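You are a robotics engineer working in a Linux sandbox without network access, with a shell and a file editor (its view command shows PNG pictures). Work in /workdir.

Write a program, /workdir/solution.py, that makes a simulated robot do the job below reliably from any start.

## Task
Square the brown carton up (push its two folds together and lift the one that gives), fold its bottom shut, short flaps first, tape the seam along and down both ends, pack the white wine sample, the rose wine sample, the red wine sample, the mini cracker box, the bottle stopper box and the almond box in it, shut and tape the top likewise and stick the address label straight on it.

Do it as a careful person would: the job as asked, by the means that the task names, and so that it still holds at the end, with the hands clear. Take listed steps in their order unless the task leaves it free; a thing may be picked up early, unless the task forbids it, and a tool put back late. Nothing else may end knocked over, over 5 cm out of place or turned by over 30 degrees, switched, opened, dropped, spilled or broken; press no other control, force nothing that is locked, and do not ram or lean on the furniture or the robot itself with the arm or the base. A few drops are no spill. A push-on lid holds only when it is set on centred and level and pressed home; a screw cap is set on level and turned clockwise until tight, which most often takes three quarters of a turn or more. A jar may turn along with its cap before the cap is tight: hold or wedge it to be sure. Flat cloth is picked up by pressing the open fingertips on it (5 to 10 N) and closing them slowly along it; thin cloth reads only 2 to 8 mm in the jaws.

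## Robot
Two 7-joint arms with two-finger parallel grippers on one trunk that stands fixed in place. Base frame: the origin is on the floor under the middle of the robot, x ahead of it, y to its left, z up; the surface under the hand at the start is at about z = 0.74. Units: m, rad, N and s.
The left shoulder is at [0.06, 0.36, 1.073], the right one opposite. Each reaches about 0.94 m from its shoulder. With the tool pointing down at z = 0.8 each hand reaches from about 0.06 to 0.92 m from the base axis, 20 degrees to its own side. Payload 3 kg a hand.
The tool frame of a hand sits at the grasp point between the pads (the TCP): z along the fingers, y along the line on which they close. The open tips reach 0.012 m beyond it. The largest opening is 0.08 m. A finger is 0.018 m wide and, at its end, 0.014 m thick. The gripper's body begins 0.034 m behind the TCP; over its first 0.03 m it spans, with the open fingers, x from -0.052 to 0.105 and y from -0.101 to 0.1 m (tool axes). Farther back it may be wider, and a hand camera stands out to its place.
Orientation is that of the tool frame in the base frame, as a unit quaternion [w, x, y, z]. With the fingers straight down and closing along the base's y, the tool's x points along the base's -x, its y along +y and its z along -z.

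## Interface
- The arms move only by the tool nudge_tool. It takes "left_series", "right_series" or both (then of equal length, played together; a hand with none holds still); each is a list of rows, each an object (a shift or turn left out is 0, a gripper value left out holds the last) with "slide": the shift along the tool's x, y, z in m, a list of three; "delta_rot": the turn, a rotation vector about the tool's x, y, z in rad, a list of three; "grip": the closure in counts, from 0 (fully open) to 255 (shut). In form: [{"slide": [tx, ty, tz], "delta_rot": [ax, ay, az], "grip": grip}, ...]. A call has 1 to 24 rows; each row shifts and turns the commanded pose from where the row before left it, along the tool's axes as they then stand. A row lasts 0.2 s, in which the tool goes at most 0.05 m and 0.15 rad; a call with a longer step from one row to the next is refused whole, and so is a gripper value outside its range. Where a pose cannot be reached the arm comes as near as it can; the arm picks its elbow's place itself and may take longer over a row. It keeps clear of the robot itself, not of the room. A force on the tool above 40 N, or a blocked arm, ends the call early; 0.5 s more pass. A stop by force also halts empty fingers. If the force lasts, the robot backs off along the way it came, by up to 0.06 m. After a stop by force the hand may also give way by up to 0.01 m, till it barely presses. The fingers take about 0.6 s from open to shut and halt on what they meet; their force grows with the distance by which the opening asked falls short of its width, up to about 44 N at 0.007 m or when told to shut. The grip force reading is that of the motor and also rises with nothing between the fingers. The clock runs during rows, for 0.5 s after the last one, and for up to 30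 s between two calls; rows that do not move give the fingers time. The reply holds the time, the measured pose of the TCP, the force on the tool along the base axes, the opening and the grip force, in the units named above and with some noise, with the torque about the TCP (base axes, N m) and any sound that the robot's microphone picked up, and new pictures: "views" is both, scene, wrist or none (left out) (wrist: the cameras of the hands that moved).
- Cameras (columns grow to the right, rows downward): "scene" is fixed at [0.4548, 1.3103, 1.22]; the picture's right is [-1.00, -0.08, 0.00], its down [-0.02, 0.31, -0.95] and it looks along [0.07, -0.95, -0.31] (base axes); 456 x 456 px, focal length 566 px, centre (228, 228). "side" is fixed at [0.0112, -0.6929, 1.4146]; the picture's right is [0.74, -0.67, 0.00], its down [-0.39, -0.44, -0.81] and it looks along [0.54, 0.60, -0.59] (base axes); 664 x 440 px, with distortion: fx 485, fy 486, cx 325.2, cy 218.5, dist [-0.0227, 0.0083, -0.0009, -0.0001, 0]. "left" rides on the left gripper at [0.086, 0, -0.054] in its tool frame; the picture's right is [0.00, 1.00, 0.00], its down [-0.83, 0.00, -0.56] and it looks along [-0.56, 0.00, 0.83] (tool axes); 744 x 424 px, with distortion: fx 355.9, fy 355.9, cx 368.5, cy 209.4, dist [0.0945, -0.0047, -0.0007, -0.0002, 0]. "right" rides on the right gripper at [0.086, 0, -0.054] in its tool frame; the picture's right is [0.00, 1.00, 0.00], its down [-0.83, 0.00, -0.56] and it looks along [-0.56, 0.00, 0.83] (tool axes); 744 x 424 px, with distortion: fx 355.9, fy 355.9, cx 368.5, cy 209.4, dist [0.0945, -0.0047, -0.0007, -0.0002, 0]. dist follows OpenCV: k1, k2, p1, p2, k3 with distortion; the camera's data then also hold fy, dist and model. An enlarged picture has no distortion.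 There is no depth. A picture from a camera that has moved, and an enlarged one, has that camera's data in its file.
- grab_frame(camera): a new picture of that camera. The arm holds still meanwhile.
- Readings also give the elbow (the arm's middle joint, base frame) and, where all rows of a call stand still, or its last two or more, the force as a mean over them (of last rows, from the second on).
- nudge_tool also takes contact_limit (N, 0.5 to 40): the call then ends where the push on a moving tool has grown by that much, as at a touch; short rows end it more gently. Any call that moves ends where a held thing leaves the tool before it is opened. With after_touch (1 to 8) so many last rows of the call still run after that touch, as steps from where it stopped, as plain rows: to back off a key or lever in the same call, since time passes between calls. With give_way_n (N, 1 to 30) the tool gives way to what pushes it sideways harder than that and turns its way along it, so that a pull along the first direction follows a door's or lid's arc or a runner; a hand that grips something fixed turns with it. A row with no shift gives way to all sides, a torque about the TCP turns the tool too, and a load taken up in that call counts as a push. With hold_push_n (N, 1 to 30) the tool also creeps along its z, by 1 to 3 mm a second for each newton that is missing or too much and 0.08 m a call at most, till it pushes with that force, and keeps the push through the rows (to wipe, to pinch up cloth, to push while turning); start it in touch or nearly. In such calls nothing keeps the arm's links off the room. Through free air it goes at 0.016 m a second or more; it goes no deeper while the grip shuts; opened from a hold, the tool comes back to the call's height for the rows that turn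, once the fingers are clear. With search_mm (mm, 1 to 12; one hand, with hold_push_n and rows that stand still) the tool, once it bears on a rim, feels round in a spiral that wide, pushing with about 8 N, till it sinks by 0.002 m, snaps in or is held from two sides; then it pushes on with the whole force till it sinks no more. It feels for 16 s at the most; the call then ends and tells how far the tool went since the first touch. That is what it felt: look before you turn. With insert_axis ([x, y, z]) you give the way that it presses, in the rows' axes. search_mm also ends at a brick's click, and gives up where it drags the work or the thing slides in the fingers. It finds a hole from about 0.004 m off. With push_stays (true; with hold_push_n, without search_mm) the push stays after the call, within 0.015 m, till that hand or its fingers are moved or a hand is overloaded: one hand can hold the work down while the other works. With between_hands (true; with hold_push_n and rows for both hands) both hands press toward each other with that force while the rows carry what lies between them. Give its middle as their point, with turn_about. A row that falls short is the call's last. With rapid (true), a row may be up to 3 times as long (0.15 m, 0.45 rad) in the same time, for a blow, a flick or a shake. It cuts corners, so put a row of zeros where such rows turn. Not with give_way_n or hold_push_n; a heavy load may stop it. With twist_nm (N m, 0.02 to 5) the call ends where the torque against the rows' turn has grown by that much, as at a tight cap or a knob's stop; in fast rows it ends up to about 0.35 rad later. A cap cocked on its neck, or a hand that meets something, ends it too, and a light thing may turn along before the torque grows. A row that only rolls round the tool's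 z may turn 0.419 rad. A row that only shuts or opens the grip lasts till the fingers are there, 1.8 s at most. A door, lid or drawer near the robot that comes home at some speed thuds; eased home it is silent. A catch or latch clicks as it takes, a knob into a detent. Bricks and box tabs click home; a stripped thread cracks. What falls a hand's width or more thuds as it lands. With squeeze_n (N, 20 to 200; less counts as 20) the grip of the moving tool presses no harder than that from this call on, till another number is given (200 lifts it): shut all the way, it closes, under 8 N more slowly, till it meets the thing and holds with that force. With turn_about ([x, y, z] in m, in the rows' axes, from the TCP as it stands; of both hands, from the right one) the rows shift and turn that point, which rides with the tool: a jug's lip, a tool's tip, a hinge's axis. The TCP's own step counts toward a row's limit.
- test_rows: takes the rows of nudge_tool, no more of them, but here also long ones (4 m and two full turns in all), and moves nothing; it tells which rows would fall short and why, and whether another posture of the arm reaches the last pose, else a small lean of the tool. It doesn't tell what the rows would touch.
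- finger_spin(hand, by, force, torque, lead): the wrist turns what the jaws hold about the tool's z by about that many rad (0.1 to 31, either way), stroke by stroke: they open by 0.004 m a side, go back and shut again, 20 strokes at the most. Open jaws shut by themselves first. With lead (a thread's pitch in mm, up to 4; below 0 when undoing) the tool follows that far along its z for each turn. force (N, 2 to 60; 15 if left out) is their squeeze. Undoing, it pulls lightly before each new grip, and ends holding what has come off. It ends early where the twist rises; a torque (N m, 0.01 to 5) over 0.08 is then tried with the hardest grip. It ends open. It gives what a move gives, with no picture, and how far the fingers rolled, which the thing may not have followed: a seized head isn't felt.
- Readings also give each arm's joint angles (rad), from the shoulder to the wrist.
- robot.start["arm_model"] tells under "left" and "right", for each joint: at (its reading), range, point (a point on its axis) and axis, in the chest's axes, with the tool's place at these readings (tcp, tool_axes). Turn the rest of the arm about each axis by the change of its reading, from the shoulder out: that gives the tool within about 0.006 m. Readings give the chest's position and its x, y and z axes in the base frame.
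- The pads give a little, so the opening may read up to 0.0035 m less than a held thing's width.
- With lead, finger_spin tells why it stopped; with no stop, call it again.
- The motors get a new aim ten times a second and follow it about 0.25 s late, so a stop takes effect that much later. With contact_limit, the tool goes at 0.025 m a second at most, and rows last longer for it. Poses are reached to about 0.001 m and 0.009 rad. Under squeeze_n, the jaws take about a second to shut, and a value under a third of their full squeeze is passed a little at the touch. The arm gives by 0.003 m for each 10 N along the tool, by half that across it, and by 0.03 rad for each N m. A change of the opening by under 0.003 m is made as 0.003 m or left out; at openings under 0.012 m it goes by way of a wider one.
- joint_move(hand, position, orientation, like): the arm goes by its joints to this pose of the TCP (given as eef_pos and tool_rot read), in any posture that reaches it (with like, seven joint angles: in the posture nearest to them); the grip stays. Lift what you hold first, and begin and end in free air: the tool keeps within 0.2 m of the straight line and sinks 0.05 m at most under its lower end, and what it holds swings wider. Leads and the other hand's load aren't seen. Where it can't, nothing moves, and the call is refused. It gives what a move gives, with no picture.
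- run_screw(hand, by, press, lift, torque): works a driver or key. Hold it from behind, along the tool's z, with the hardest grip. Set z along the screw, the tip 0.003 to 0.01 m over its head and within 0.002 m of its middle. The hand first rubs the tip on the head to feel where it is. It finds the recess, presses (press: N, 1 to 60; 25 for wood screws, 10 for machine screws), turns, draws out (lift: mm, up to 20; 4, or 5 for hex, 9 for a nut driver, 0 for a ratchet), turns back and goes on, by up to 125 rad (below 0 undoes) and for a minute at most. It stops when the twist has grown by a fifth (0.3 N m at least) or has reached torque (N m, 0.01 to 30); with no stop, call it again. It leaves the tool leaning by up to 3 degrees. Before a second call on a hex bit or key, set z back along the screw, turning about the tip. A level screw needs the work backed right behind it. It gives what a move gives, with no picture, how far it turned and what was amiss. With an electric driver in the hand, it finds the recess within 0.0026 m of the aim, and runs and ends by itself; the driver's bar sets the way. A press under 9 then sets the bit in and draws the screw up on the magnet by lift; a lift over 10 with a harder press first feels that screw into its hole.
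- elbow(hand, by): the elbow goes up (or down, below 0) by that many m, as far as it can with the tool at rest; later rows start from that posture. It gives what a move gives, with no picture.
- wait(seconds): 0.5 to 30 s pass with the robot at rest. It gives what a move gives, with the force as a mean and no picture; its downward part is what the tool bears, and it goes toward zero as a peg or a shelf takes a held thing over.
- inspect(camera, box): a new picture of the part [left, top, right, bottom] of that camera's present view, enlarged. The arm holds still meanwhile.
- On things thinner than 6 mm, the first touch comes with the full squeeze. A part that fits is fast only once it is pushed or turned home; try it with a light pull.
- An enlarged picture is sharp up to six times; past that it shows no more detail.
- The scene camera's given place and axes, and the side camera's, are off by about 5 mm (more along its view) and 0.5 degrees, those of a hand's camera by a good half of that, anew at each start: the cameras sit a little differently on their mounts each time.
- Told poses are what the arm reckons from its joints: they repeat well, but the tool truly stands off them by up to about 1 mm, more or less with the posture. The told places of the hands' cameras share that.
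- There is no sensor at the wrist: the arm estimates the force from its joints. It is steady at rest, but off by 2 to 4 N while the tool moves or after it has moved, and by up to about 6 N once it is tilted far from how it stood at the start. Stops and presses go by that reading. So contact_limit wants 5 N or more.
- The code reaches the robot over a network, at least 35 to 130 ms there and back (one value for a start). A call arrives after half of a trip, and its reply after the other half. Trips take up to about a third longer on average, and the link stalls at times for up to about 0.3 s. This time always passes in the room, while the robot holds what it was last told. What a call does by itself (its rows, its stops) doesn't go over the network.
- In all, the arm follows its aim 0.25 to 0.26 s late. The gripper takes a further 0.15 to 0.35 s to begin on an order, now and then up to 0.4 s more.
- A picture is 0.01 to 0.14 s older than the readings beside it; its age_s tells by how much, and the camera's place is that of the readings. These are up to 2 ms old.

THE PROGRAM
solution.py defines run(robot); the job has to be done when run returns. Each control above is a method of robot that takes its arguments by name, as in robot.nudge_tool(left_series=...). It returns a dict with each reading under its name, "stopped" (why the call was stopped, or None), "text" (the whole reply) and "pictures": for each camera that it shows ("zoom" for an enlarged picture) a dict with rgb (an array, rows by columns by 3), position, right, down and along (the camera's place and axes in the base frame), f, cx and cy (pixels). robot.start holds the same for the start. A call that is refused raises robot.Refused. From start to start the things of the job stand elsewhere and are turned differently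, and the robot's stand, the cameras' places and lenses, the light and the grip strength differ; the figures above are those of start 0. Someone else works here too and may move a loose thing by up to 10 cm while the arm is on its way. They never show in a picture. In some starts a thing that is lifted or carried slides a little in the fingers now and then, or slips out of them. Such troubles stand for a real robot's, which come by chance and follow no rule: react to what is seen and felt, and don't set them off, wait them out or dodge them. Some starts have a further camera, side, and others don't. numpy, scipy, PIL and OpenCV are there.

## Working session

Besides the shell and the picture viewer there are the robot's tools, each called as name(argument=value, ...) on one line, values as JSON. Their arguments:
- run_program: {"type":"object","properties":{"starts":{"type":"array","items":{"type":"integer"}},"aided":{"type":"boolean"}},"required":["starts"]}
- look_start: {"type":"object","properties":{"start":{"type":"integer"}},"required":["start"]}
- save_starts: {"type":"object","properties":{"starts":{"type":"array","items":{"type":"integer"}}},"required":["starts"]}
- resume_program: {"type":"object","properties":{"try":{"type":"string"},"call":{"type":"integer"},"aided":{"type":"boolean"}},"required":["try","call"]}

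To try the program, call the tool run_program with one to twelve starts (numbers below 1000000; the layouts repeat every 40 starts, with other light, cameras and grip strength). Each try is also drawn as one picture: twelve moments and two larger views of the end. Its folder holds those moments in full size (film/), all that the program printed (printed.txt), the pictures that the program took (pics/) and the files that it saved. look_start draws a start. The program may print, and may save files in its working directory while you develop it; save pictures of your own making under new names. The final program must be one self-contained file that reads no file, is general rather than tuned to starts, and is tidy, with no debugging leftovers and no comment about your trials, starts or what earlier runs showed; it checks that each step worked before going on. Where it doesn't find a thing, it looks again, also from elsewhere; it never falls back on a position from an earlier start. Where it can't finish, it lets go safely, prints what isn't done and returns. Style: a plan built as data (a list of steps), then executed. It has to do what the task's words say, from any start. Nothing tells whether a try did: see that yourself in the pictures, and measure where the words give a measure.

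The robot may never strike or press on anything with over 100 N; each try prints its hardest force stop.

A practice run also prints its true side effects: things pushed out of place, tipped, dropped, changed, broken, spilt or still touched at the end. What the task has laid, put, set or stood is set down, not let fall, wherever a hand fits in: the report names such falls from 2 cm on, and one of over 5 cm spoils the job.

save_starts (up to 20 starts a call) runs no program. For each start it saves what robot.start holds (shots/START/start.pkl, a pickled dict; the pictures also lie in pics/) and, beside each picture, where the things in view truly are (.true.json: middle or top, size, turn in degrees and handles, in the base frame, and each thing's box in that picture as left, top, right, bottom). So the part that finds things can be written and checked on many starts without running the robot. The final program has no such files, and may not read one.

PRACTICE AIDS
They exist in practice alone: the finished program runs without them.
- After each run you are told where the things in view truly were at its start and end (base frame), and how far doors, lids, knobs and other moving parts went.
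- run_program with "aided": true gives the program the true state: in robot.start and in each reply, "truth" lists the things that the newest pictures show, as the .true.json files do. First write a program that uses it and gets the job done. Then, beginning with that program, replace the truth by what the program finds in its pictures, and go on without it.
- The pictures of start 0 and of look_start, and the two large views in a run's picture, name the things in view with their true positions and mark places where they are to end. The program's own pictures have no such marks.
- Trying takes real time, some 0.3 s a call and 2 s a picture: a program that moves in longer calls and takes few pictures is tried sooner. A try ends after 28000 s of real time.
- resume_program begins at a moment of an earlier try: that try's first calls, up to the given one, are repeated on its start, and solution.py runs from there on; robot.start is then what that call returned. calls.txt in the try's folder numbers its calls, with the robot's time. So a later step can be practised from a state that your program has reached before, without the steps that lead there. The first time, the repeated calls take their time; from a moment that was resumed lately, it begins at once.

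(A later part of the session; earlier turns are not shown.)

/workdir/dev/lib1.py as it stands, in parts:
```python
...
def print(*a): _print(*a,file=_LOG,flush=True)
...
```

View /workdir/view/a.png

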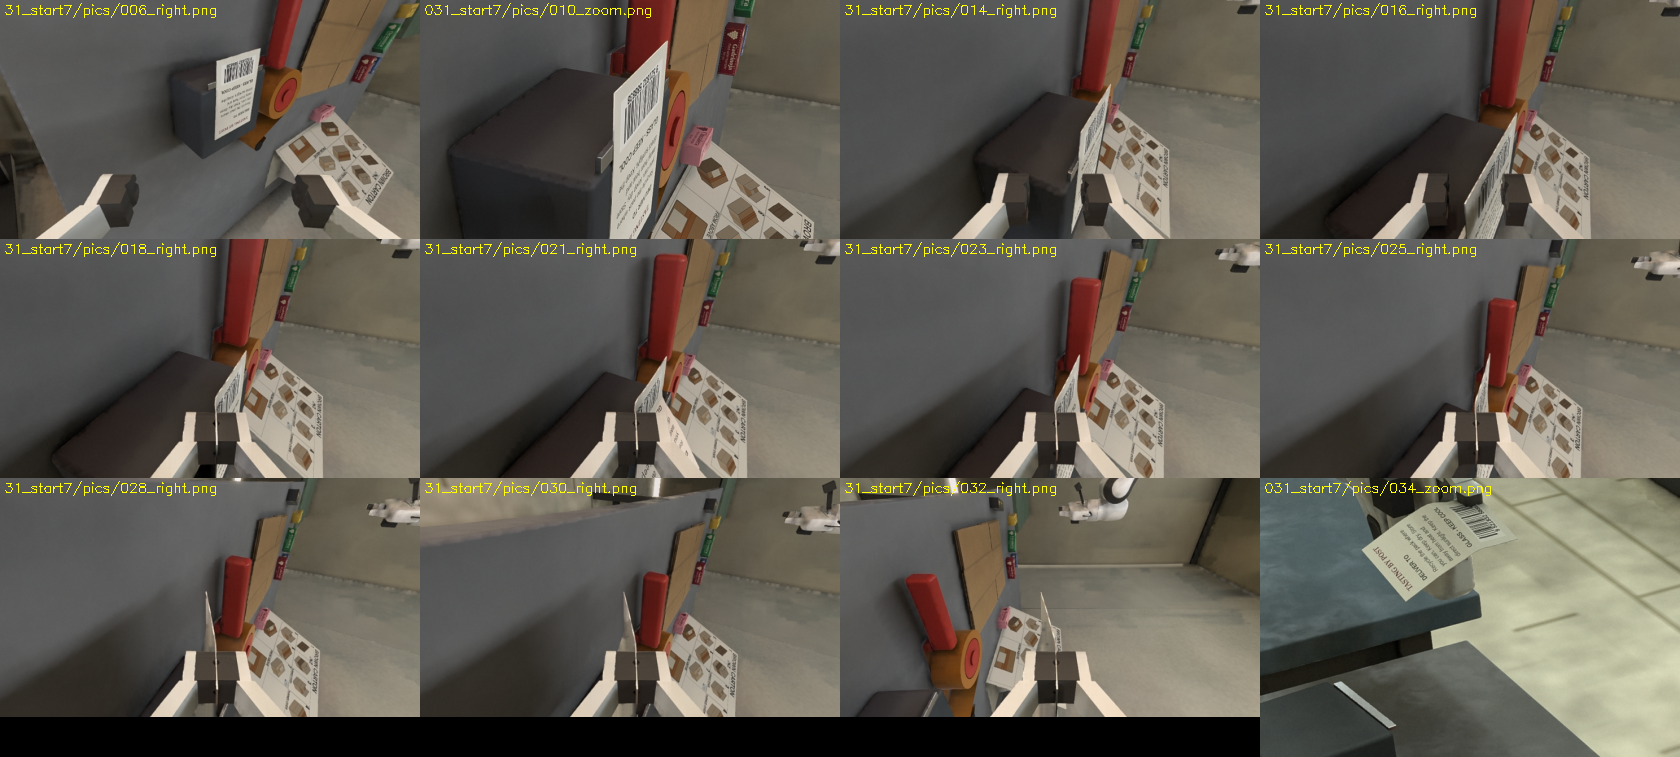

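```bash
cd /workdir; ls; ls dev tools runs | head -100
```

```text
dev
pics
runs
shots
solution.py
start0
tools
view
dev:
common.py
e1.py
e10.py
e11.py
e12.py
e13.py
e14.py
e15.py
e16.py
e17.py
e18.py
e19.py
e2.py
e3.py
e4.py
e5.py
e6.py
e7.py
e8.py
e9.py
lib0.py
lib1.py

runs:
003_start0
004_start0
005_start0
006_start0
007_start0
008_start0
009_start0
010_start7
011_start7
012_start7
013_start7
014_start7
015_start7
016_start7
017_start7
018_start7
019_start7
020_start7
021_start7
022_start7
023_start7
024_start7
025_start7
026_start7
027_start7
028_start7
029_start7
030_start7
031_start7

tools:
k1.py
kin.py
last.sh
ortho.py
sheet.py
summ.py
tri.py
```

```bash
cd /workdir; cat dev/lib1.py dev/common.py dev/e6.py
```

```text
import numpy as np, cv2, json, math, time
from scipy.spatial.transform import Rotation as Rot
np.set_printoptions(precision=4,suppress=True,linewidth=200)
_LOG=open('log.txt','w'); _print=print
def print(*a): _print(*a,file=_LOG,flush=True)
def q2R(q): return Rot.from_quat([q[1],q[2],q[3],q[0]]).as_matrix()
def R2q(R):
    q=Rot.from_matrix(R).as_quat(); return [float(q[3]),float(q[0]),float(q[1]),float(q[2])]
def rv(v): return Rot.from_rotvec(np.asarray(v,float)).as_matrix()
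def logR(R): return Rot.from_matrix(R).as_rotvec()
def Rz(a): return rv([0,0,a])
DOWN=np.diag([-1.,1,-1]); Z=np.array([0,0,1.]); D=math.radians
def V(*a): return np.array(a,float)
def unit(v): v=np.asarray(v,float); return v/np.linalg.norm(v)
def frame(z,x):
    z=unit(z); x=np.asarray(x,float); x=unit(x-z*(x@z)); return np.column_stack([x,np.cross(z,x),z])
class Bot:
    def __init__(s,robot):
        s.r=robot; s.last=robot.start; s.T={}
        s.cmd={h:s.pose(h) for h in ('left','right')}; s.note(robot.start); s.quiet=False
    def note(s,r):
        tr=r.get('truth')
        if tr:
            for t in (tr['things'] if isinstance(tr,dict) else tr): s.T[t['name']]=t
    def pose(s,h): return np.array(s.last[h+'_eef_pos']),q2R(s.last[h+'_tool_rot'])
    def force(s,h): return np.array(s.last[h+'_contact_force'])
    def path(s,left=None,right=None,step=0.045,turn=0.14,views='none',grips={},**kw):
        ways={h:w for h,w in (('left',left),('right',right)) if w is not None}
        cur={h:s.cmd[h] for h in ways}; seq={h:[] for h in ways}
        for i in range(len(next(iter(ways.values())))):
            k=1
            for h in ways:
                p,R=cur[h]; p1,R1=ways[h][i]
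                k=max(k,int(math.ceil(max(np.linalg.norm(p1-p)/step,np.linalg.norm(logR(R.T@R1))/turn)-1e-6)))
            for h in ways:
                p,R=cur[h]; p1,R1=ways[h][i]; w=logR(R.T@R1)
                for j in range(1,k+1): seq[h].append((p+(np.asarray(p1)-p)*j/k,R@rv(w*j/k)))
                cur[h]=(np.asarray(p1,float),R1)
        n=len(next(iter(seq.values())))
        for a in range(0,n,24):
            args={}
            for h in ways:
                p,R=s.cmd[h]; rows=[]
                for p1,R1 in seq[h][a:a+24]:
                    rows.append({'slide':(R.T@(p1-p)).tolist(),'delta_rot':logR(R.T@R1).tolist()}); p,R=p1,R1
                if h in grips and a==0: rows[0]['grip']=grips[h]
                args[h+'_series']=rows; s.cmd[h]=(p,R)
            s.last=s.r.nudge_tool(**args,views=views if a+24>=n else 'none',**kw); s.note(s.last)
            if s.last['stopped']: break
        for h in ways:
            pp,RR=s.pose(h); p,R=s.cmd[h]; e=np.linalg.norm(logR(RR.T@R))
            if not s.quiet or s.last['stopped']: print(' %.1f'%s.last['clock'],h[0],pp,'err',np.round((pp-p)*1000,1),'%.3f'%e,'F',s.last[h+'_contact_force'],'w',s.last[h+'_grip_width'],s.last[h+'_joint angles'] if e>0.03 else '',(s.last['stopped'] or '')[:90].replace('stopped in','').replace('the force on the tool',''))
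            if not s.last['stopped'] and (np.linalg.norm(pp-p)>0.025 or e>0.12): print('   TEXT',s.last['text'][-260:].replace('\n',' | '))
            if s.last['stopped'] or 'hold_push_n' in kw or np.linalg.norm(pp-p)>0.015 or e>0.08: s.cmd[h]=(pp,RR)
        return s.last
    def go(s,h,p,R=None,**kw):
        return s.path(**{h:[(np.asarray(p,float),s.cmd[h][1] if R is None else R)]},**kw)
    def by(s,h,d,**kw): return s.go(h,s.cmd[h][0]+np.asarray(d),**kw)
    def grip(s,left=None,right=None,**kw):
        s.last=s.r.nudge_tool(**{h+'_series':[{'grip':g}] for h,g in (('left',left),('right',right)) if g is not None},**kw); s.note(s.last); return s.last
    def jm(s,h,p,R,like=None):
        s.last=s.r.joint_move(hand=h,position=list(map(float,p)),orientation=R2q(R),**({'like':list(like)} if like is not None else {}))
        s.cmd[h]=(np.asarray(p,float),R); print(' jm',h,s.pose(h)[0]-p,s.last[h+'_joint angles'],s.last['stopped'] or '')
    def look(s,cam='scene',show=True):
        r=s.r.grab_frame(camera=cam); s.T0=dict(s.T); s.T={}; s.note(r); new=s.T; s.T={**s.T0,**new}
        if show:
            c=new.get('brown carton',{})
            print('  LOOK',cam,c.get('centre'),c.get('yaw'),c.get('tilt'),' '.join('%s=%.0f'%(''.join(w[0] for w in n.split()[2:]),t['now']) for n,t in sorted(new.items()) if 'now' in t and (abs(t['now'])>0.6)))
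        return r
    def zoomat(b,cam,P,half,c=None):
        if c is None: c=b.r.grab_frame(camera=cam)['pictures'][cam]
        d=np.asarray(P)-c['position']; z=d@c['along']
        u=c['cx']+c['f']*(d@c['right'])/z; v=c['cy']+c['f']*(d@c['down'])/z; h=half*c['f']/z
        H,W=c['rgb'].shape[:2]
        r=b.r.inspect(camera=cam,box=[int(max(0,u-h*W/H)),int(max(0,v-h)),int(min(W,u+h*W/H)),int(min(H,v+h))]); b.note(r); return r
CAMP=V(0.086,0,-0.054); CAMZ=V(-0.5592,0,0.829)
def campose(P,along,up):
    """tool pose that puts the wrist camera at P looking along; up = direction of the picture's top"""
    along=unit(along); up=unit(np.asarray(up,float)-along*(np.asarray(up,float)@along))
    Rc=np.column_stack([np.cross(-up,along),-up,along])
    Ct=np.column_stack([V(0,1,0),V(-0.829,0,-0.5592),CAMZ]); R=Rc@Ct.T
    u,_,vt=np.linalg.svd(R); R=u@vt
    return np.asarray(P,float)-R@CAMP,R
def boxframe(b,end='bottom'):
    P={s:V(*b.T['brown carton %s %s flap'%(s,end)]['pivot']) for s in ('front','back')}
    A=unit(b.T['brown carton front %s flap'%end]['axis'])
    O=(P['front']+P['back'])/2; S=A*np.sign(A@V(-1,1,0)); return O,S,np.cross(S,Z)
hs=('left','right')
def ok(r):
    assert not r['stopped'], r['stopped']
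def lean(d,t,x): return frame(-Z*math.cos(D(t))-d*math.sin(D(t)),x)
def gunfit(b):
    "roller in the tool frame, from the truth"
    t=b.T['red tape gun']; p,R=b.pose('right'); return R.T@(V(*t['centre'])-p),t
def square(b):
    c=b.T['brown carton']; a=D(c['yaw']); X=V(math.cos(a),math.sin(a),0); Y=np.cross(Z,X); C=V(*c['centre'][:2],0.74)
    b.grip(100,100); b.quiet=True
    FL=C-0.12*X; FR=C+0.29*X
    def RH(t,cam): return frame(-Z*math.cos(D(t))+X*math.sin(D(t)),cam*(X*math.cos(D(t))+Z*math.sin(D(t))))
    RL=RH(8,-1); RR=RH(5,1)
    b.path(left=[(FL-0.025*X+0.15*Z,RL)],right=[(FR+0.018*X+0.15*Z,RR)])
    b.path(left=[(FL-0.025*X+0.05*Z,RL)],right=[(FR+0.018*X+0.05*Z,RR)])
    b.path(left=[(FL-0.015*X+0.013*Z,RL)],right=[(FR+0.018*X+0.014*Z,RR)],step=0.004)
    b.by('right',-0.04*X,contact_limit=8,step=0.002)
    b.by('right',-0.008*X+0.006*Z,step=0.002); b.look('right')
    for i in range(8):
        if b.T['brown carton back wall']['now']<177.5: break
        b.by('right',-0.003*X,step=0.002); b.look('right')
    p0=b.pose('right')[0]; t0=3
    u=lambda t: X*math.cos(D(t))+Z*math.sin(D(t))
    b.path(right=[(p0+0.17*(u(t)-u(t0))-X*0.008*(1-t/34),RR) for t in np.linspace(3,32,10)[1:]])
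    b.look('scene'); b.quiet=False
    c=b.T['brown carton']; C=V(*c['centre'][:2],0.74); FL=C-0.12*X+0.003*Z; PV=C+0.12*X+0.003*Z
    def right(t,pre=0.004):
        R=RH(np.interp(t,[32,70,95],[5,40,45]),1); F=PV+(0.17-pre)*u(t)+0.002*Z
        return (F+0.0095*R[:,0]+np.interp(t,[32,60],[-0.004,0.002])*R[:,2],R)
    pl=b.cmd['left'][0]
    def left(t): return (pl-X*np.interp(t,[32,70],[0.003,0.007])+Z*np.interp(t,[32,70],[0,0.002]),RH(np.interp(t,[32,70],[8,22]),-1))
    ts=np.linspace(32,89,24)[1:]
    b.path(right=[right(t) for t in ts],left=[left(t) for t in ts])
    b.by('left',-0.01*X+0.02*Z);b.go('left',V(0.45,0.5,1.0)); b.look('side')
    c=b.T['brown carton']; C=V(*c['centre'][:2],0.74); PV=C+0.12*X+0.003*Z; t0=b.T['brown carton right wall']['now']; assert t0>85
    def over(t,pre): p,R=right(t,pre); return p+X*0.17*0.6*(math.cos(D(t0))-math.cos(D(t))),R
    b.path(right=[over(t,np.interp(t,[100,125],[0.004,0.002])) for t in np.linspace(t0,134,12)]); b.look('side')
    b.r.wait(seconds=3)
    c=b.T['brown carton']; C=V(*c['centre'][:2],0.74); PV=C+0.12*X+0.003*Z
    b.path(right=[right(t,np.interp(t,[100,130],[-0.003,0])) for t in np.linspace(132,75,20)]); b.by('right',0.05*X+0.05*Z); b.look('side')
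    assert b.T['brown carton right wall']['now']>70
def stand(b,goal):
    c=b.T['brown carton']; a=D(c['yaw']); X=V(math.cos(a),math.sin(a),0); Y=np.cross(Z,X); C=V(*c['centre'][:2],0.74)
    th=D(b.T['brown carton right wall']['now'])
    H=C+0.17*(X*math.cos(th)+Z*math.sin(th))+0.002*Z-0.05*Y   # hinge of the back bottom flap
    b.grip(right=100)
    def RP(t): return frame(Y*math.cos(D(t))-Z*math.sin(D(t)),X)
    b.go('right',H-0.1*Y+0.12*Z,RP(60)); b.go('right',H-0.13*Y+0.01*Z,RP(5)); b.go('right',H-0.065*Y,RP(5),step=0.02)
    b.grip(right=255); b.look('side')
    E=C+0.137*Y   # pivot edge on the table
    way=[]
    for t in np.linspace(0,90,13)[1:]:
        Q=rv(-X*D(t)); h=E+Q@(H-E)-Y*0.2*t/90+0.025*Z*t/90; way.append((h-0.065*Q@Y,Q@RP(5-5*t/90)))
    b.path(right=way); b.look('side')
    p=goal+V(0.02,-0.083,0); p[2]=0.74+0.187+0.065
    b.go('right',p+0.025*Z,DOWN); b.look('side')
    b.go('right',p-0.01*Z,step=0.003,contact_limit=6); b.look('side')
    b.grip(right=100); b.by('right',0.15*Z); b.look('side'); b.look('right')
def run(robot):
    b=Bot(robot); square(b); stand(b,V(0.58,0,0))
    for n,t in b.T.items():
        if 'carton' in n: print(n,{k:v for k,v in t.items() if k in ('centre','pivot','axis','now','handles')})
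```

```bash
cd /workdir; for f in e7 e12 e17 e18 e19; do echo "#### $f"; cat dev/$f.py; done; cat tools/kin.py tools/last.sh
```

```text
#### e7
def boxframe(b,end='bottom'):
    P={s:V(*b.T['brown carton %s %s flap'%(s,end)]['pivot']) for s in ('front','back','left','right')}
    A={s:unit(b.T['brown carton %s %s flap'%(s,end)]['axis']) for s in P}
    O=(P['front']+P['back'])/2; S=A['front']*np.sign(A['front']@V(-1,1,0)); return O,S,np.cross(S,Z),P,A
def run(robot):
    b=Bot(robot)
    R=Rz(D(-45))@DOWN; W=V(1,1,0)/2**.5; S=np.cross(Z,W)
    p=V(0.56,-0.03,0.74+0.187+0.065)-0.086*W+0.012*S
    b.go('right',p+0.025*Z,R)
    b.go('right',p-0.01*Z,step=0.003,contact_limit=6)
    b.grip(right=0); b.by('right',0.1*Z); b.look('side'); b.look('scene')
    O,S,W,P,A=boxframe(b); print(O,S)
    def tip(h,al,rho):
        s=1 if h=='left' else -1
        H=O+s*0.1205*S-0.004*Z
        n=-s*S*math.cos(D(al))-Z*math.sin(D(al)); u=Z*math.cos(D(al))-s*S*math.sin(D(al))
        c=H+rho*u-0.002*n
        return c+s*S*np.interp(al,[80,110],[0.054,0.042])+0.012*Z+0.0265*W, frame(-Z,-W)
    hs=('left','right')
    b.path(**{h:[(tip(h,-15,0.06)[0]+0.1*Z,frame(-Z,-W)),tip(h,-15,0.06)] for h in hs}); b.look('side')
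    def sweep(a0,a1,rho=0.05):
        b.path(**{h:[tip(h,a,np.interp(a,[0,40],[0.06,rho])) for a in np.linspace(a0,a1,int(abs(a1-a0)/8)+2)[1:]] for h in hs})
    sweep(-15,45); b.look('side'); sweep(45,90); b.look('side'); sweep(90,10); b.look('side')
    sweep(10,90); robot.wait(seconds=5); sweep(90,10); b.look('side')
    sweep(10,130); b.look('side'); sweep(130,30); b.look('side')
    sweep(30,130); robot.wait(seconds=5); sweep(130,30); b.look('side'); robot.wait(seconds=10); b.look('side')
#### e12
def ok(r):
    assert not r['stopped'], r['stopped']
def lean(d,t,x): return frame(-Z*math.cos(D(t))-d*math.sin(D(t)),x)
def run(robot):
    b=Bot(robot); b.look('scene'); b.look('side')
    O,S,W=boxframe(b); print(O,S); b.quiet=True
    ok(b.path(**{h:[(b.cmd[h][0]+0.1*Z,b.cmd[h][1])] for h in hs}))
    RA=lean(S,20,-W); ya=RA[:,1]*np.sign(RA[:,1]@S)
    pa=O+0.075*S+0.03*W-0.008*Z-0.012*RA[:,2]+0.04*ya
    ok(b.go('left',pa+0.12*Z,RA)); ok(b.go('left',pa+0.03*Z)); b.quiet=False; ok(b.go('left',pa,step=0.005)); b.look('side')
    def edge(w,al,pre,s,dz=0):
        R=lean(w,15,w)
        c=O+0.086*w+s*S+0.086*(Z*math.cos(D(al))-w*math.sin(D(al)))+(0.00175*math.sin(D(al))-pre+dz)*Z
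        return c-0.012*R[:,2],R
    def crease(h,w,s,mid=None):
        b.quiet=True
        ok(b.go(h,*edge(w,0,-0.08,s))); ok(b.go(h,*edge(w,0,-0.012,s))); b.go(h,*edge(w,0,0.01,s),step=0.002,contact_limit=6); print('touch',(b.pose(h)[0]-edge(w,0,0,s)[0])@Z); b.quiet=False
        ok(b.path(**{h:[edge(w,a,0.004,s) for a in (0,3,6,10,15)]})); b.look('side')
        for a0 in (15,25,35):
            ok(b.path(**{h:[edge(w,a,0.005,s) for a in (a0+3,a0+7,a0+10)]})); b.look('side')
        if mid: mid()
        ok(b.path(**{h:[edge(w,a,0.004,s) for a in np.linspace(45,88,9)]})); b.look('side'); robot.wait(seconds=4)
        ok(b.path(**{h:[edge(w,a,np.interp(a,[30,88],[-0.005,0.002]),s) for a in np.linspace(88,30,9)]})); b.look('side')
        ok(b.by(h,0.06*Z+0.1*w))
    def away():
        ok(b.by('left',0.03*Z+0.01*S,step=0.01)); ok(b.by('left',0.1*Z+0.1*S+0.08*W)); b.look('side')
    crease('right',-W,-0.04,away)
    O,S,W=boxframe(b)
    ok(b.go('left',O+0.2*W+0.17*Z+0.12*S,frame(-Z,S)))
    crease('left',W,0.0)
    O,S,W=boxframe(b); print(O,S)
    b.grip(left=140)
    RL=frame(-Z,S); p=O+0.03*S+0.014*Z
    ok(b.go('left',p+0.1*Z,RL)); ok(b.go('left',p+0.03*Z,RL,step=0.01)); b.look('side'); ok(b.go('left',p+0.003*Z,RL,step=0.004)); b.look('side'); ok(b.go('left',p-0.005*Z,RL,step=0.002)); b.look('side'); b.look('left')
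    t=b.T['red tape gun']; print(t)
    G=V(*t['centre']); a=D(t['yaw']); gx=V(math.cos(a),math.sin(a),0); gy=np.cross(Z,gx)
    p=G-0.05*gx-0.018*gy; R=frame(-Z,-gx); p[2]=0.779
    ok(b.go('right',p+0.25*Z,R)); ok(b.go('right',p+0.06*Z,R)); b.look('right'); ok(b.go('right',p,R,step=0.01)); b.grip(right=255); b.look('right')
    ok(b.by('right',0.1*Z,step=0.01)); b.look('right'); print(b.T['red tape gun'],b.last['right_torque'],b.last['right_gripper_force']); b.look('side')
    print(sorted(b.T))
#### e17
def run(robot):
    b=Bot(robot); b.look('scene',False); b.look('side')
    O,S,W=boxframe(b); print(O,S); b.quiet=True
    b.by('left',-0.004*Z,step=0.002)
    b.grip(right=100); ok(b.by('right',-0.1*W)); ok(b.go('right',V(0.52,-0.4,1.0),DOWN))
    G=V(0.57,-0.406,0.769); a=D(-3); gx=V(math.cos(a),math.sin(a),0); gy=np.cross(Z,gx)
    p=G-0.036*gx-0.018*gy; R=frame(-Z,-gx); p[2]=0.783
    ok(b.go('right',p+0.06*Z,R)); b.quiet=False; ok(b.go('right',p,R,step=0.01)); b.grip(right=255)
    def see():
        b.look('right',False); b.look('side',False); print('   ',gunfit(b)[0],b.last['right_gripper_force'],b.last['right_grip_width'],'L',b.force('left'))
    see()
    piv=G+0.009*gy-0.0535*gy-0.029*Z
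    def rolled(be,up):
        Q=rv(gx*D(be)); return piv+Q@(p-piv)+up*Z,Q@R
    ok(b.path(right=[rolled(0,u) for u in (0.002,0.006,0.012,0.02,0.03,0.045,0.06,0.07,0.075)])); see(); robot.wait(seconds=5); see()
    ok(b.path(right=[rolled(be,0.075+be*0.0015) for be in (1,3,6,10,15,20,26,34,42,50,58,66,74,82,87,90)])); see()
    ROL=R.T@(G+0.141*gx-0.0505*gy-p); print(ROL)
    def gun(s,z,lam):
        R=frame(W,Z*math.cos(D(lam))+S*math.sin(D(lam))); return O+s*S+z*Z-R@ROL,R
    ok(b.by('right',0.1*Z)); ok(b.go('right',*gun(-0.22,0.0,0))); see(); ok(b.go('right',*gun(-0.16,-0.05,0)))
    def see2(P,half=0.06): b.zoomat('scene',P,half); see()
    b.go('right',*gun(-0.12,-0.05,0),step=0.001,contact_limit=5)
    p,R=b.pose('right'); c=p+R@ROL-O; print('touch',c@S,c@W,c@Z,b.last['right_torque']); s0=-0.1345
    see2(O-0.13*S-0.03*Z)
    ok(b.go('right',*gun(s0+0.003,-0.02,0),step=0.003)); see2(O-0.13*S-0.03*Z)
    ok(b.go('right',*gun(s0+0.003,0.0,0),step=0.003))
    ok(b.path(right=[gun(s0+0.014-0.011*math.cos(a),0.011*math.sin(a),0) for a in np.linspace(0,np.pi/2,7)])); see2(O-0.13*S)
    ok(b.go('right',*gun(-0.09,0.011,0),step=0.004)); see2(O-0.1*S)
#### e18
ROL=V(-0.177,-0.0325,0.014)
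def run(robot):
    b=Bot(robot); b.look('scene',False); b.look('side')
    O,S,W=boxframe(b); print(O,S)
    b.by('left',-0.008*Z,step=0.002)
    def gun(s,z,lam):
        R=frame(W,Z*math.cos(D(lam))+S*math.sin(D(lam))); return O+s*S+z*Z-R@ROL,R
    def see(P,half=0.06,cam='scene'):
        b.zoomat(cam,P,half); b.look('side'); print('   ',gunfit(b)[0],b.last['right_torque'],'L',b.force('left'),[n for n in b.T if 'tape' in n and 'gun' not in n])
    s0=-0.1345
    ok(b.go('right',*gun(s0+0.002,0.002,-20),step=0.004))
    ok(b.path(right=[gun(s0+0.012-0.012*math.cos(a),0.002+0.012*math.sin(a),-20) for a in np.linspace(0,np.pi/2,7)])); see(O-0.13*S)
    ok(b.go('right',*gun(-0.11,0.012,-10),step=0.004))
    ok(b.go('right',*gun(-0.09,0.011,0),step=0.004)); see(O-0.1*S)
    ok(b.by('left',0.04*Z,step=0.01)); b.look('side')
    R=lean(W,40,W); p=O+0.055*W+0.02*S+0.002*Z-0.012*R[:,2]+0.006*Z
    ok(b.go('left',b.cmd['left'][0]+0.1*S+0.1*W)); ok(b.go('left',p+0.05*Z+0.05*W+0.05*S,R)); ok(b.go('left',p+0.01*Z)); ok(b.go('left',p-0.004*Z,step=0.002))
    ok(b.go('right',*gun(0.0,0.011,10),step=0.008)); see(O,0.13,'side')
    ok(b.go('right',*gun(0.11,0.011,45),step=0.008)); see(O+0.05*S,0.13,'side')
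    ok(b.go('right',*gun(0.122,0.012,50),step=0.004))
    ok(b.path(right=[gun(0.1225+0.0115*math.sin(a),0.002+0.0105*math.cos(a),50+15*a) for a in np.linspace(0,np.pi/2,7)[1:]]))
    ok(b.go('right',*gun(0.1335,-0.05,73),step=0.004)); see(O+0.12*S,0.1)
    for lam in (50,42,35,28):
        ok(b.go('right',*gun(0.1345,-0.05,lam),step=0.006)); see(O+0.12*S-0.03*Z,0.06)
    ok(b.go('right',*gun(0.17,-0.05,28),step=0.006)); see(O+0.12*S-0.03*Z,0.06)
#### e19
def run(robot):
    b=Bot(robot); b.quiet=True
    ok(b.go('right',V(0.5,-0.55,1.0),DOWN)); b.look('right',False)
    t=b.T['address label']; print(t)
    L=V(*t['centre']); a=D(t['yaw']+90); lx=V(math.cos(a),math.sin(a),0); ly=np.cross(Z,lx)
    p=L-0.046*lx-0.030*ly
    def RP(g,cam=-1): return frame(ly*math.cos(D(g))-Z*math.sin(D(g)),cam*lx)
    b.grip(right=0); b.quiet=False
    ok(b.go('right',p-0.12*ly+0.12*Z,RP(50))); b.look('right',False)
    ok(b.go('right',p-0.12*ly+0.04*Z,RP(25))); b.look('right',False); b.zoomat('right',L-0.03*lx,0.06)
    b.grip(right=170)
    R=RP(27); ok(b.go('right',p-0.05*ly+0.002*Z,R,step=0.02)); b.look('right',False); ok(b.go('right',p,R,step=0.01)); b.look('right',False)
    b.grip(right=255); b.look('right',False)
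    for i in range(5):
        ok(b.by('right',-0.025*lx+0.002*Z,step=0.005)); b.look('right',False); print(b.T['address label'])
    ok(b.go('right',b.cmd['right'][0]+0.12*Z,RP(0))); b.look('right',False); print(b.T['address label']); b.zoomat('side',b.cmd['right'][0],0.12)
import numpy as np, pickle, math
from scipy.spatial.transform import Rotation as Rot
np.set_printoptions(precision=3,suppress=True,linewidth=200)
def rv(v):
    v=np.asarray(v,float); a=math.sqrt(v@v)
    if a<1e-12: return np.eye(3)
    x,y,z=v/a; K=np.array([[0,-z,y],[z,0,-x],[-y,x,0]]); return np.eye(3)+math.sin(a)*K+(1-math.cos(a))*K@K
def logR(R): return Rot.from_matrix(R).as_rotvec()
def unit(v): v=np.asarray(v,float); return v/np.linalg.norm(v)
def frame(z,x):
    z=unit(z); x=np.asarray(x,float); x=unit(x-z*(x@z)); return np.column_stack([x,np.cross(z,x),z])
def V(*a): return np.array(a,float)
D=math.radians; Z=V(0,0,1)
class Arm:
    def __init__(s,st,h):
        m=st['arm_model'][h]; o=np.array(st['chest position'])
        s.at=np.array(m['at']); s.lim=np.array(m['range']); s.pt=np.array(m['point'])+o; s.ax=np.array(m['axis']); s.ax/=np.linalg.norm(s.ax,axis=1)[:,None]
        s.tcp=np.array(m['tcp'])+o; s.R=np.array(m['tool_axes']).T
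    def fk(s,q):
        R=np.eye(3); t=np.zeros(3); P=[];A=[]
        for i in range(7):
            p=R@s.pt[i]+t; a=R@s.ax[i]; P.append(p);A.append(a)
            Q=rv(a*(q[i]-s.at[i])); R=Q@R; t=Q@(t-p)+p
        return R@s.tcp+t,R@s.R,np.array(P),np.array(A)
    def ik(s,p,R,q,n=40,avoid=0.3):
        q=np.array(q,float); mid=s.lim.mean(1); half=(s.lim[:,1]-s.lim[:,0])/2
        for k in range(n):
            pp,RR,P,A=s.fk(q); e=np.r_[p-pp,0.3*logR(R@RR.T)]
            J=np.vstack([np.cross(A,pp-P).T,0.3*A.T]); Ji=J.T@np.linalg.inv(J@J.T+1e-4*np.eye(6))
            m=half-abs(q-mid); g=-np.sign(q-mid)*np.maximum(0,0.5-m)*avoid
            dq=Ji@e+(np.eye(7)-Ji@J)@g
            dq*=min(1,0.3/max(1e-9,abs(dq).max())); q=np.clip(q+dq,s.lim[:,0],s.lim[:,1])
            if abs(dq).max()<1e-3: break
        pp,RR,P,A=s.fk(q); return q,np.linalg.norm(np.r_[p-pp,0.3*logR(R@RR.T)])
    def track(s,way,q):
        out=[]
        for p1,R1 in way:
            p,R,_,_=s.fk(q); w=logR(R.T@R1); k=int(max(np.linalg.norm(p1-p)/0.05,np.linalg.norm(w)/0.15))+1
            for j in range(1,k+1): q,e=s.ik(p+(p1-p)*j/k,R@rv(w*j/k),q,8 if j<k else 30)
            out.append((q,e,float(np.minimum(q-s.lim[:,0],s.lim[:,1]-q).min())))
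        return out
st=pickle.load(open('/workdir/shots/0/start.pkl','rb')); ARM={h:Arm(st,h) for h in ('left','right')}
def show(h,way,q=None):
    a=ARM[h]; r=a.track(way,a.at if q is None else q)
    for q,e,m in r: print(h[0],q,'e%.3f m%.2f'%(e,m),'elb',a.fk(q)[2][3],'wr',a.fk(q)[2][5])
    return r[-1][0]
#!/bin/bash
R=$(ls -d /workdir/runs/*|tail -1); echo $R; cut -c1-${1:-170} $R/log.txt
```

View /workdir/start0/pics/000_side.png

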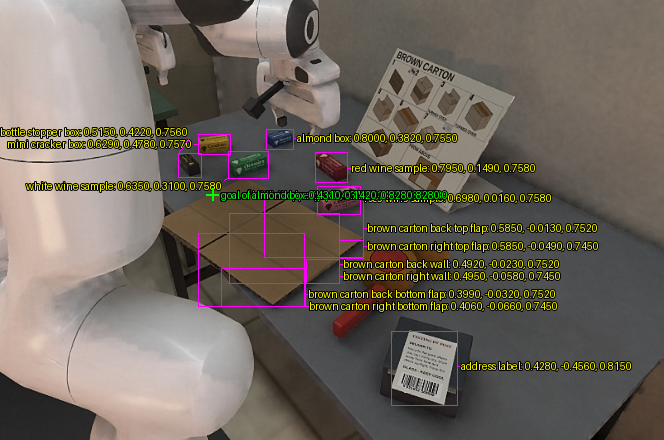

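View /workdir/start0/pics/000_scene.png

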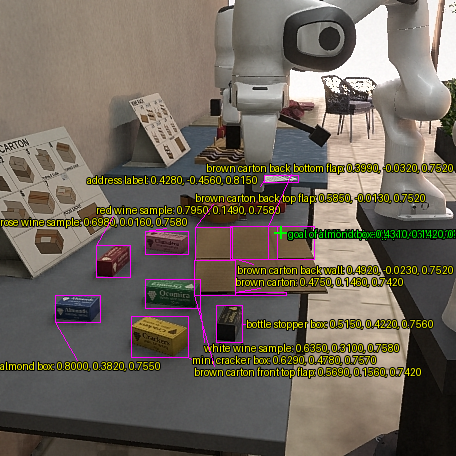

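```bash
cd /workdir; cat tools/ortho.py | head -50; python3 - <<'E'
import json,glob
T={}
for f in glob.glob('shots/7/pics/*.true.json'):
    d=json.load(open(f)); d=d['things'] if isinstance(d,dict) else d
    for t in d: T[t['name']]=t
for n,t in T.items():
    if 'flap' not in n and 'wall' not in n: print(n,{k:v for k,v in t.items() if k not in('name','box')})
E
sed -n 25,34p runs/016_start7/calls.txt | cut -c1-150; python3 tools/ortho.py 7
```

```text
import pickle,sys,numpy as np,cv2
sys.path.insert(0,'tools'); from sheet import sheet
def proj(c,P):
    d=P-c['position']; z=d@c['along']; x=d@c['right']/z; y=d@c['down']/z
    k=c.get('dist',np.zeros(5)); r2=x*x+y*y; g=1+k[0]*r2+k[1]*r2*r2
    u=c['cx']+c['f']*(x*g+2*k[2]*x*y+k[3]*(r2+2*x*x)); v=c['cy']+c.get('fy',c['f'])*(y*g+k[2]*(r2+2*y*y)+2*k[3]*x*y)
    bad=(z<0.01)|(r2>2.5); u[bad]=-1; v[bad]=-1
    return u,v
def ortho(c,res=0.004):
    xs=np.arange(1.25,0.15,-res); ys=np.arange(0.95,-0.95,-res)
    P=np.stack([*np.meshgrid(xs,ys,indexing='ij'),np.full((len(xs),len(ys)),0.745)],-1)
    u,v=proj(c,P); return cv2.remap(c['rgb'][...,::-1].copy(),u.astype('f4'),v.astype('f4'),cv2.INTER_LINEAR)
if __name__=='__main__':
    ims=[];L=[]
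    for s in sys.argv[1:]:
        st=pickle.load(open(f'shots/{s}/start.pkl','rb')); o=None
        for n in ('side','scene'):
            i=ortho(st['pictures'][n])
            if o is None: o=i
            else:
                g=o.astype(int); m=(g.sum(2)==0)|((g.min(2)>135)&(i.sum(2)>0)); o[m]=i[m]
        for x in (0.3,0.6,0.9): cv2.line(o,(0,int((1.25-x)/0.004)),(999,int((1.25-x)/0.004)),(255,255,0),1)
        for y in (-.6,-.3,0,.3,.6): cv2.line(o,(int((0.95-y)/0.004),0),(int((0.95-y)/0.004),999),(255,255,0),1)
        ims.append(o);L.append(s)
    sheet(ims,'view/a.png',4,440,L)
brown carton {'centre': [0.593, 0.024, 0.742], 'size': [0.24, 0.101, 0.004], 'yaw': -100.0, 'tilt': 0, 'foot_top_z': [0.74, 0.743]}
white wine sample {'centre': [0.623, 0.329, 0.758], 'size': [0.1, 0.036, 0.036], 'yaw': -35.0, 'tilt': 0, 'foot_top_z': [0.74, 0.776]}
brown carton inside {'top': [0.549, 0.032, 0.828], 'size': [0.228, 0.158], 'yaw': -100.0}
rose wine sample {'centre': [0.821, -0.024, 0.758], 'size': [0.1, 0.036, 0.036], 'yaw': 86.0, 'tilt': 0, 'foot_top_z': [0.74, 0.776]}
red wine sample {'centre': [0.719, 0.226, 0.758], 'size': [0.1, 0.036, 0.036], 'yaw': 1.0, 'tilt': 0, 'foot_top_z': [0.74, 0.776]}
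mini cracker box {'centre': [0.539, 0.413, 0.757], 'size': [0.085, 0.042, 0.034], 'yaw': 88.0, 'tilt': 0, 'foot_top_z': [0.74, 0.774]}
bottle stopper box {'centre': [0.423, 0.128, 0.756], 'size': [0.072, 0.032, 0.032], 'yaw': 70.0, 'tilt': 0, 'foot_top_z': [0.74, 0.772]}
almond box {'centre': [0.734, 0.352, 0.755], 'size': [0.068, 0.042, 0.03], 'yaw': 167.0, 'tilt': 0, 'foot_top_z': [0.74, 0.77]}
address label {'centre': [0.539, -0.576, 0.815], 'size': [0.076, 0.114, 0.0], 'yaw': -90.0, 'tilt': 0, 'foot_top_z': [0.814, 0.816]}
25 42.8 s nudge_tool
26 44.8 s nudge_tool
27 46.1 s nudge_tool
28 47.5 s nudge_tool
29 47.6 s grab_frame
30 50.6 s nudge_tool
31 50.7 s grab_frame
32 53.3 s nudge_tool
33 53.4 s grab_frame
34 56.2 s nudge_tool
```

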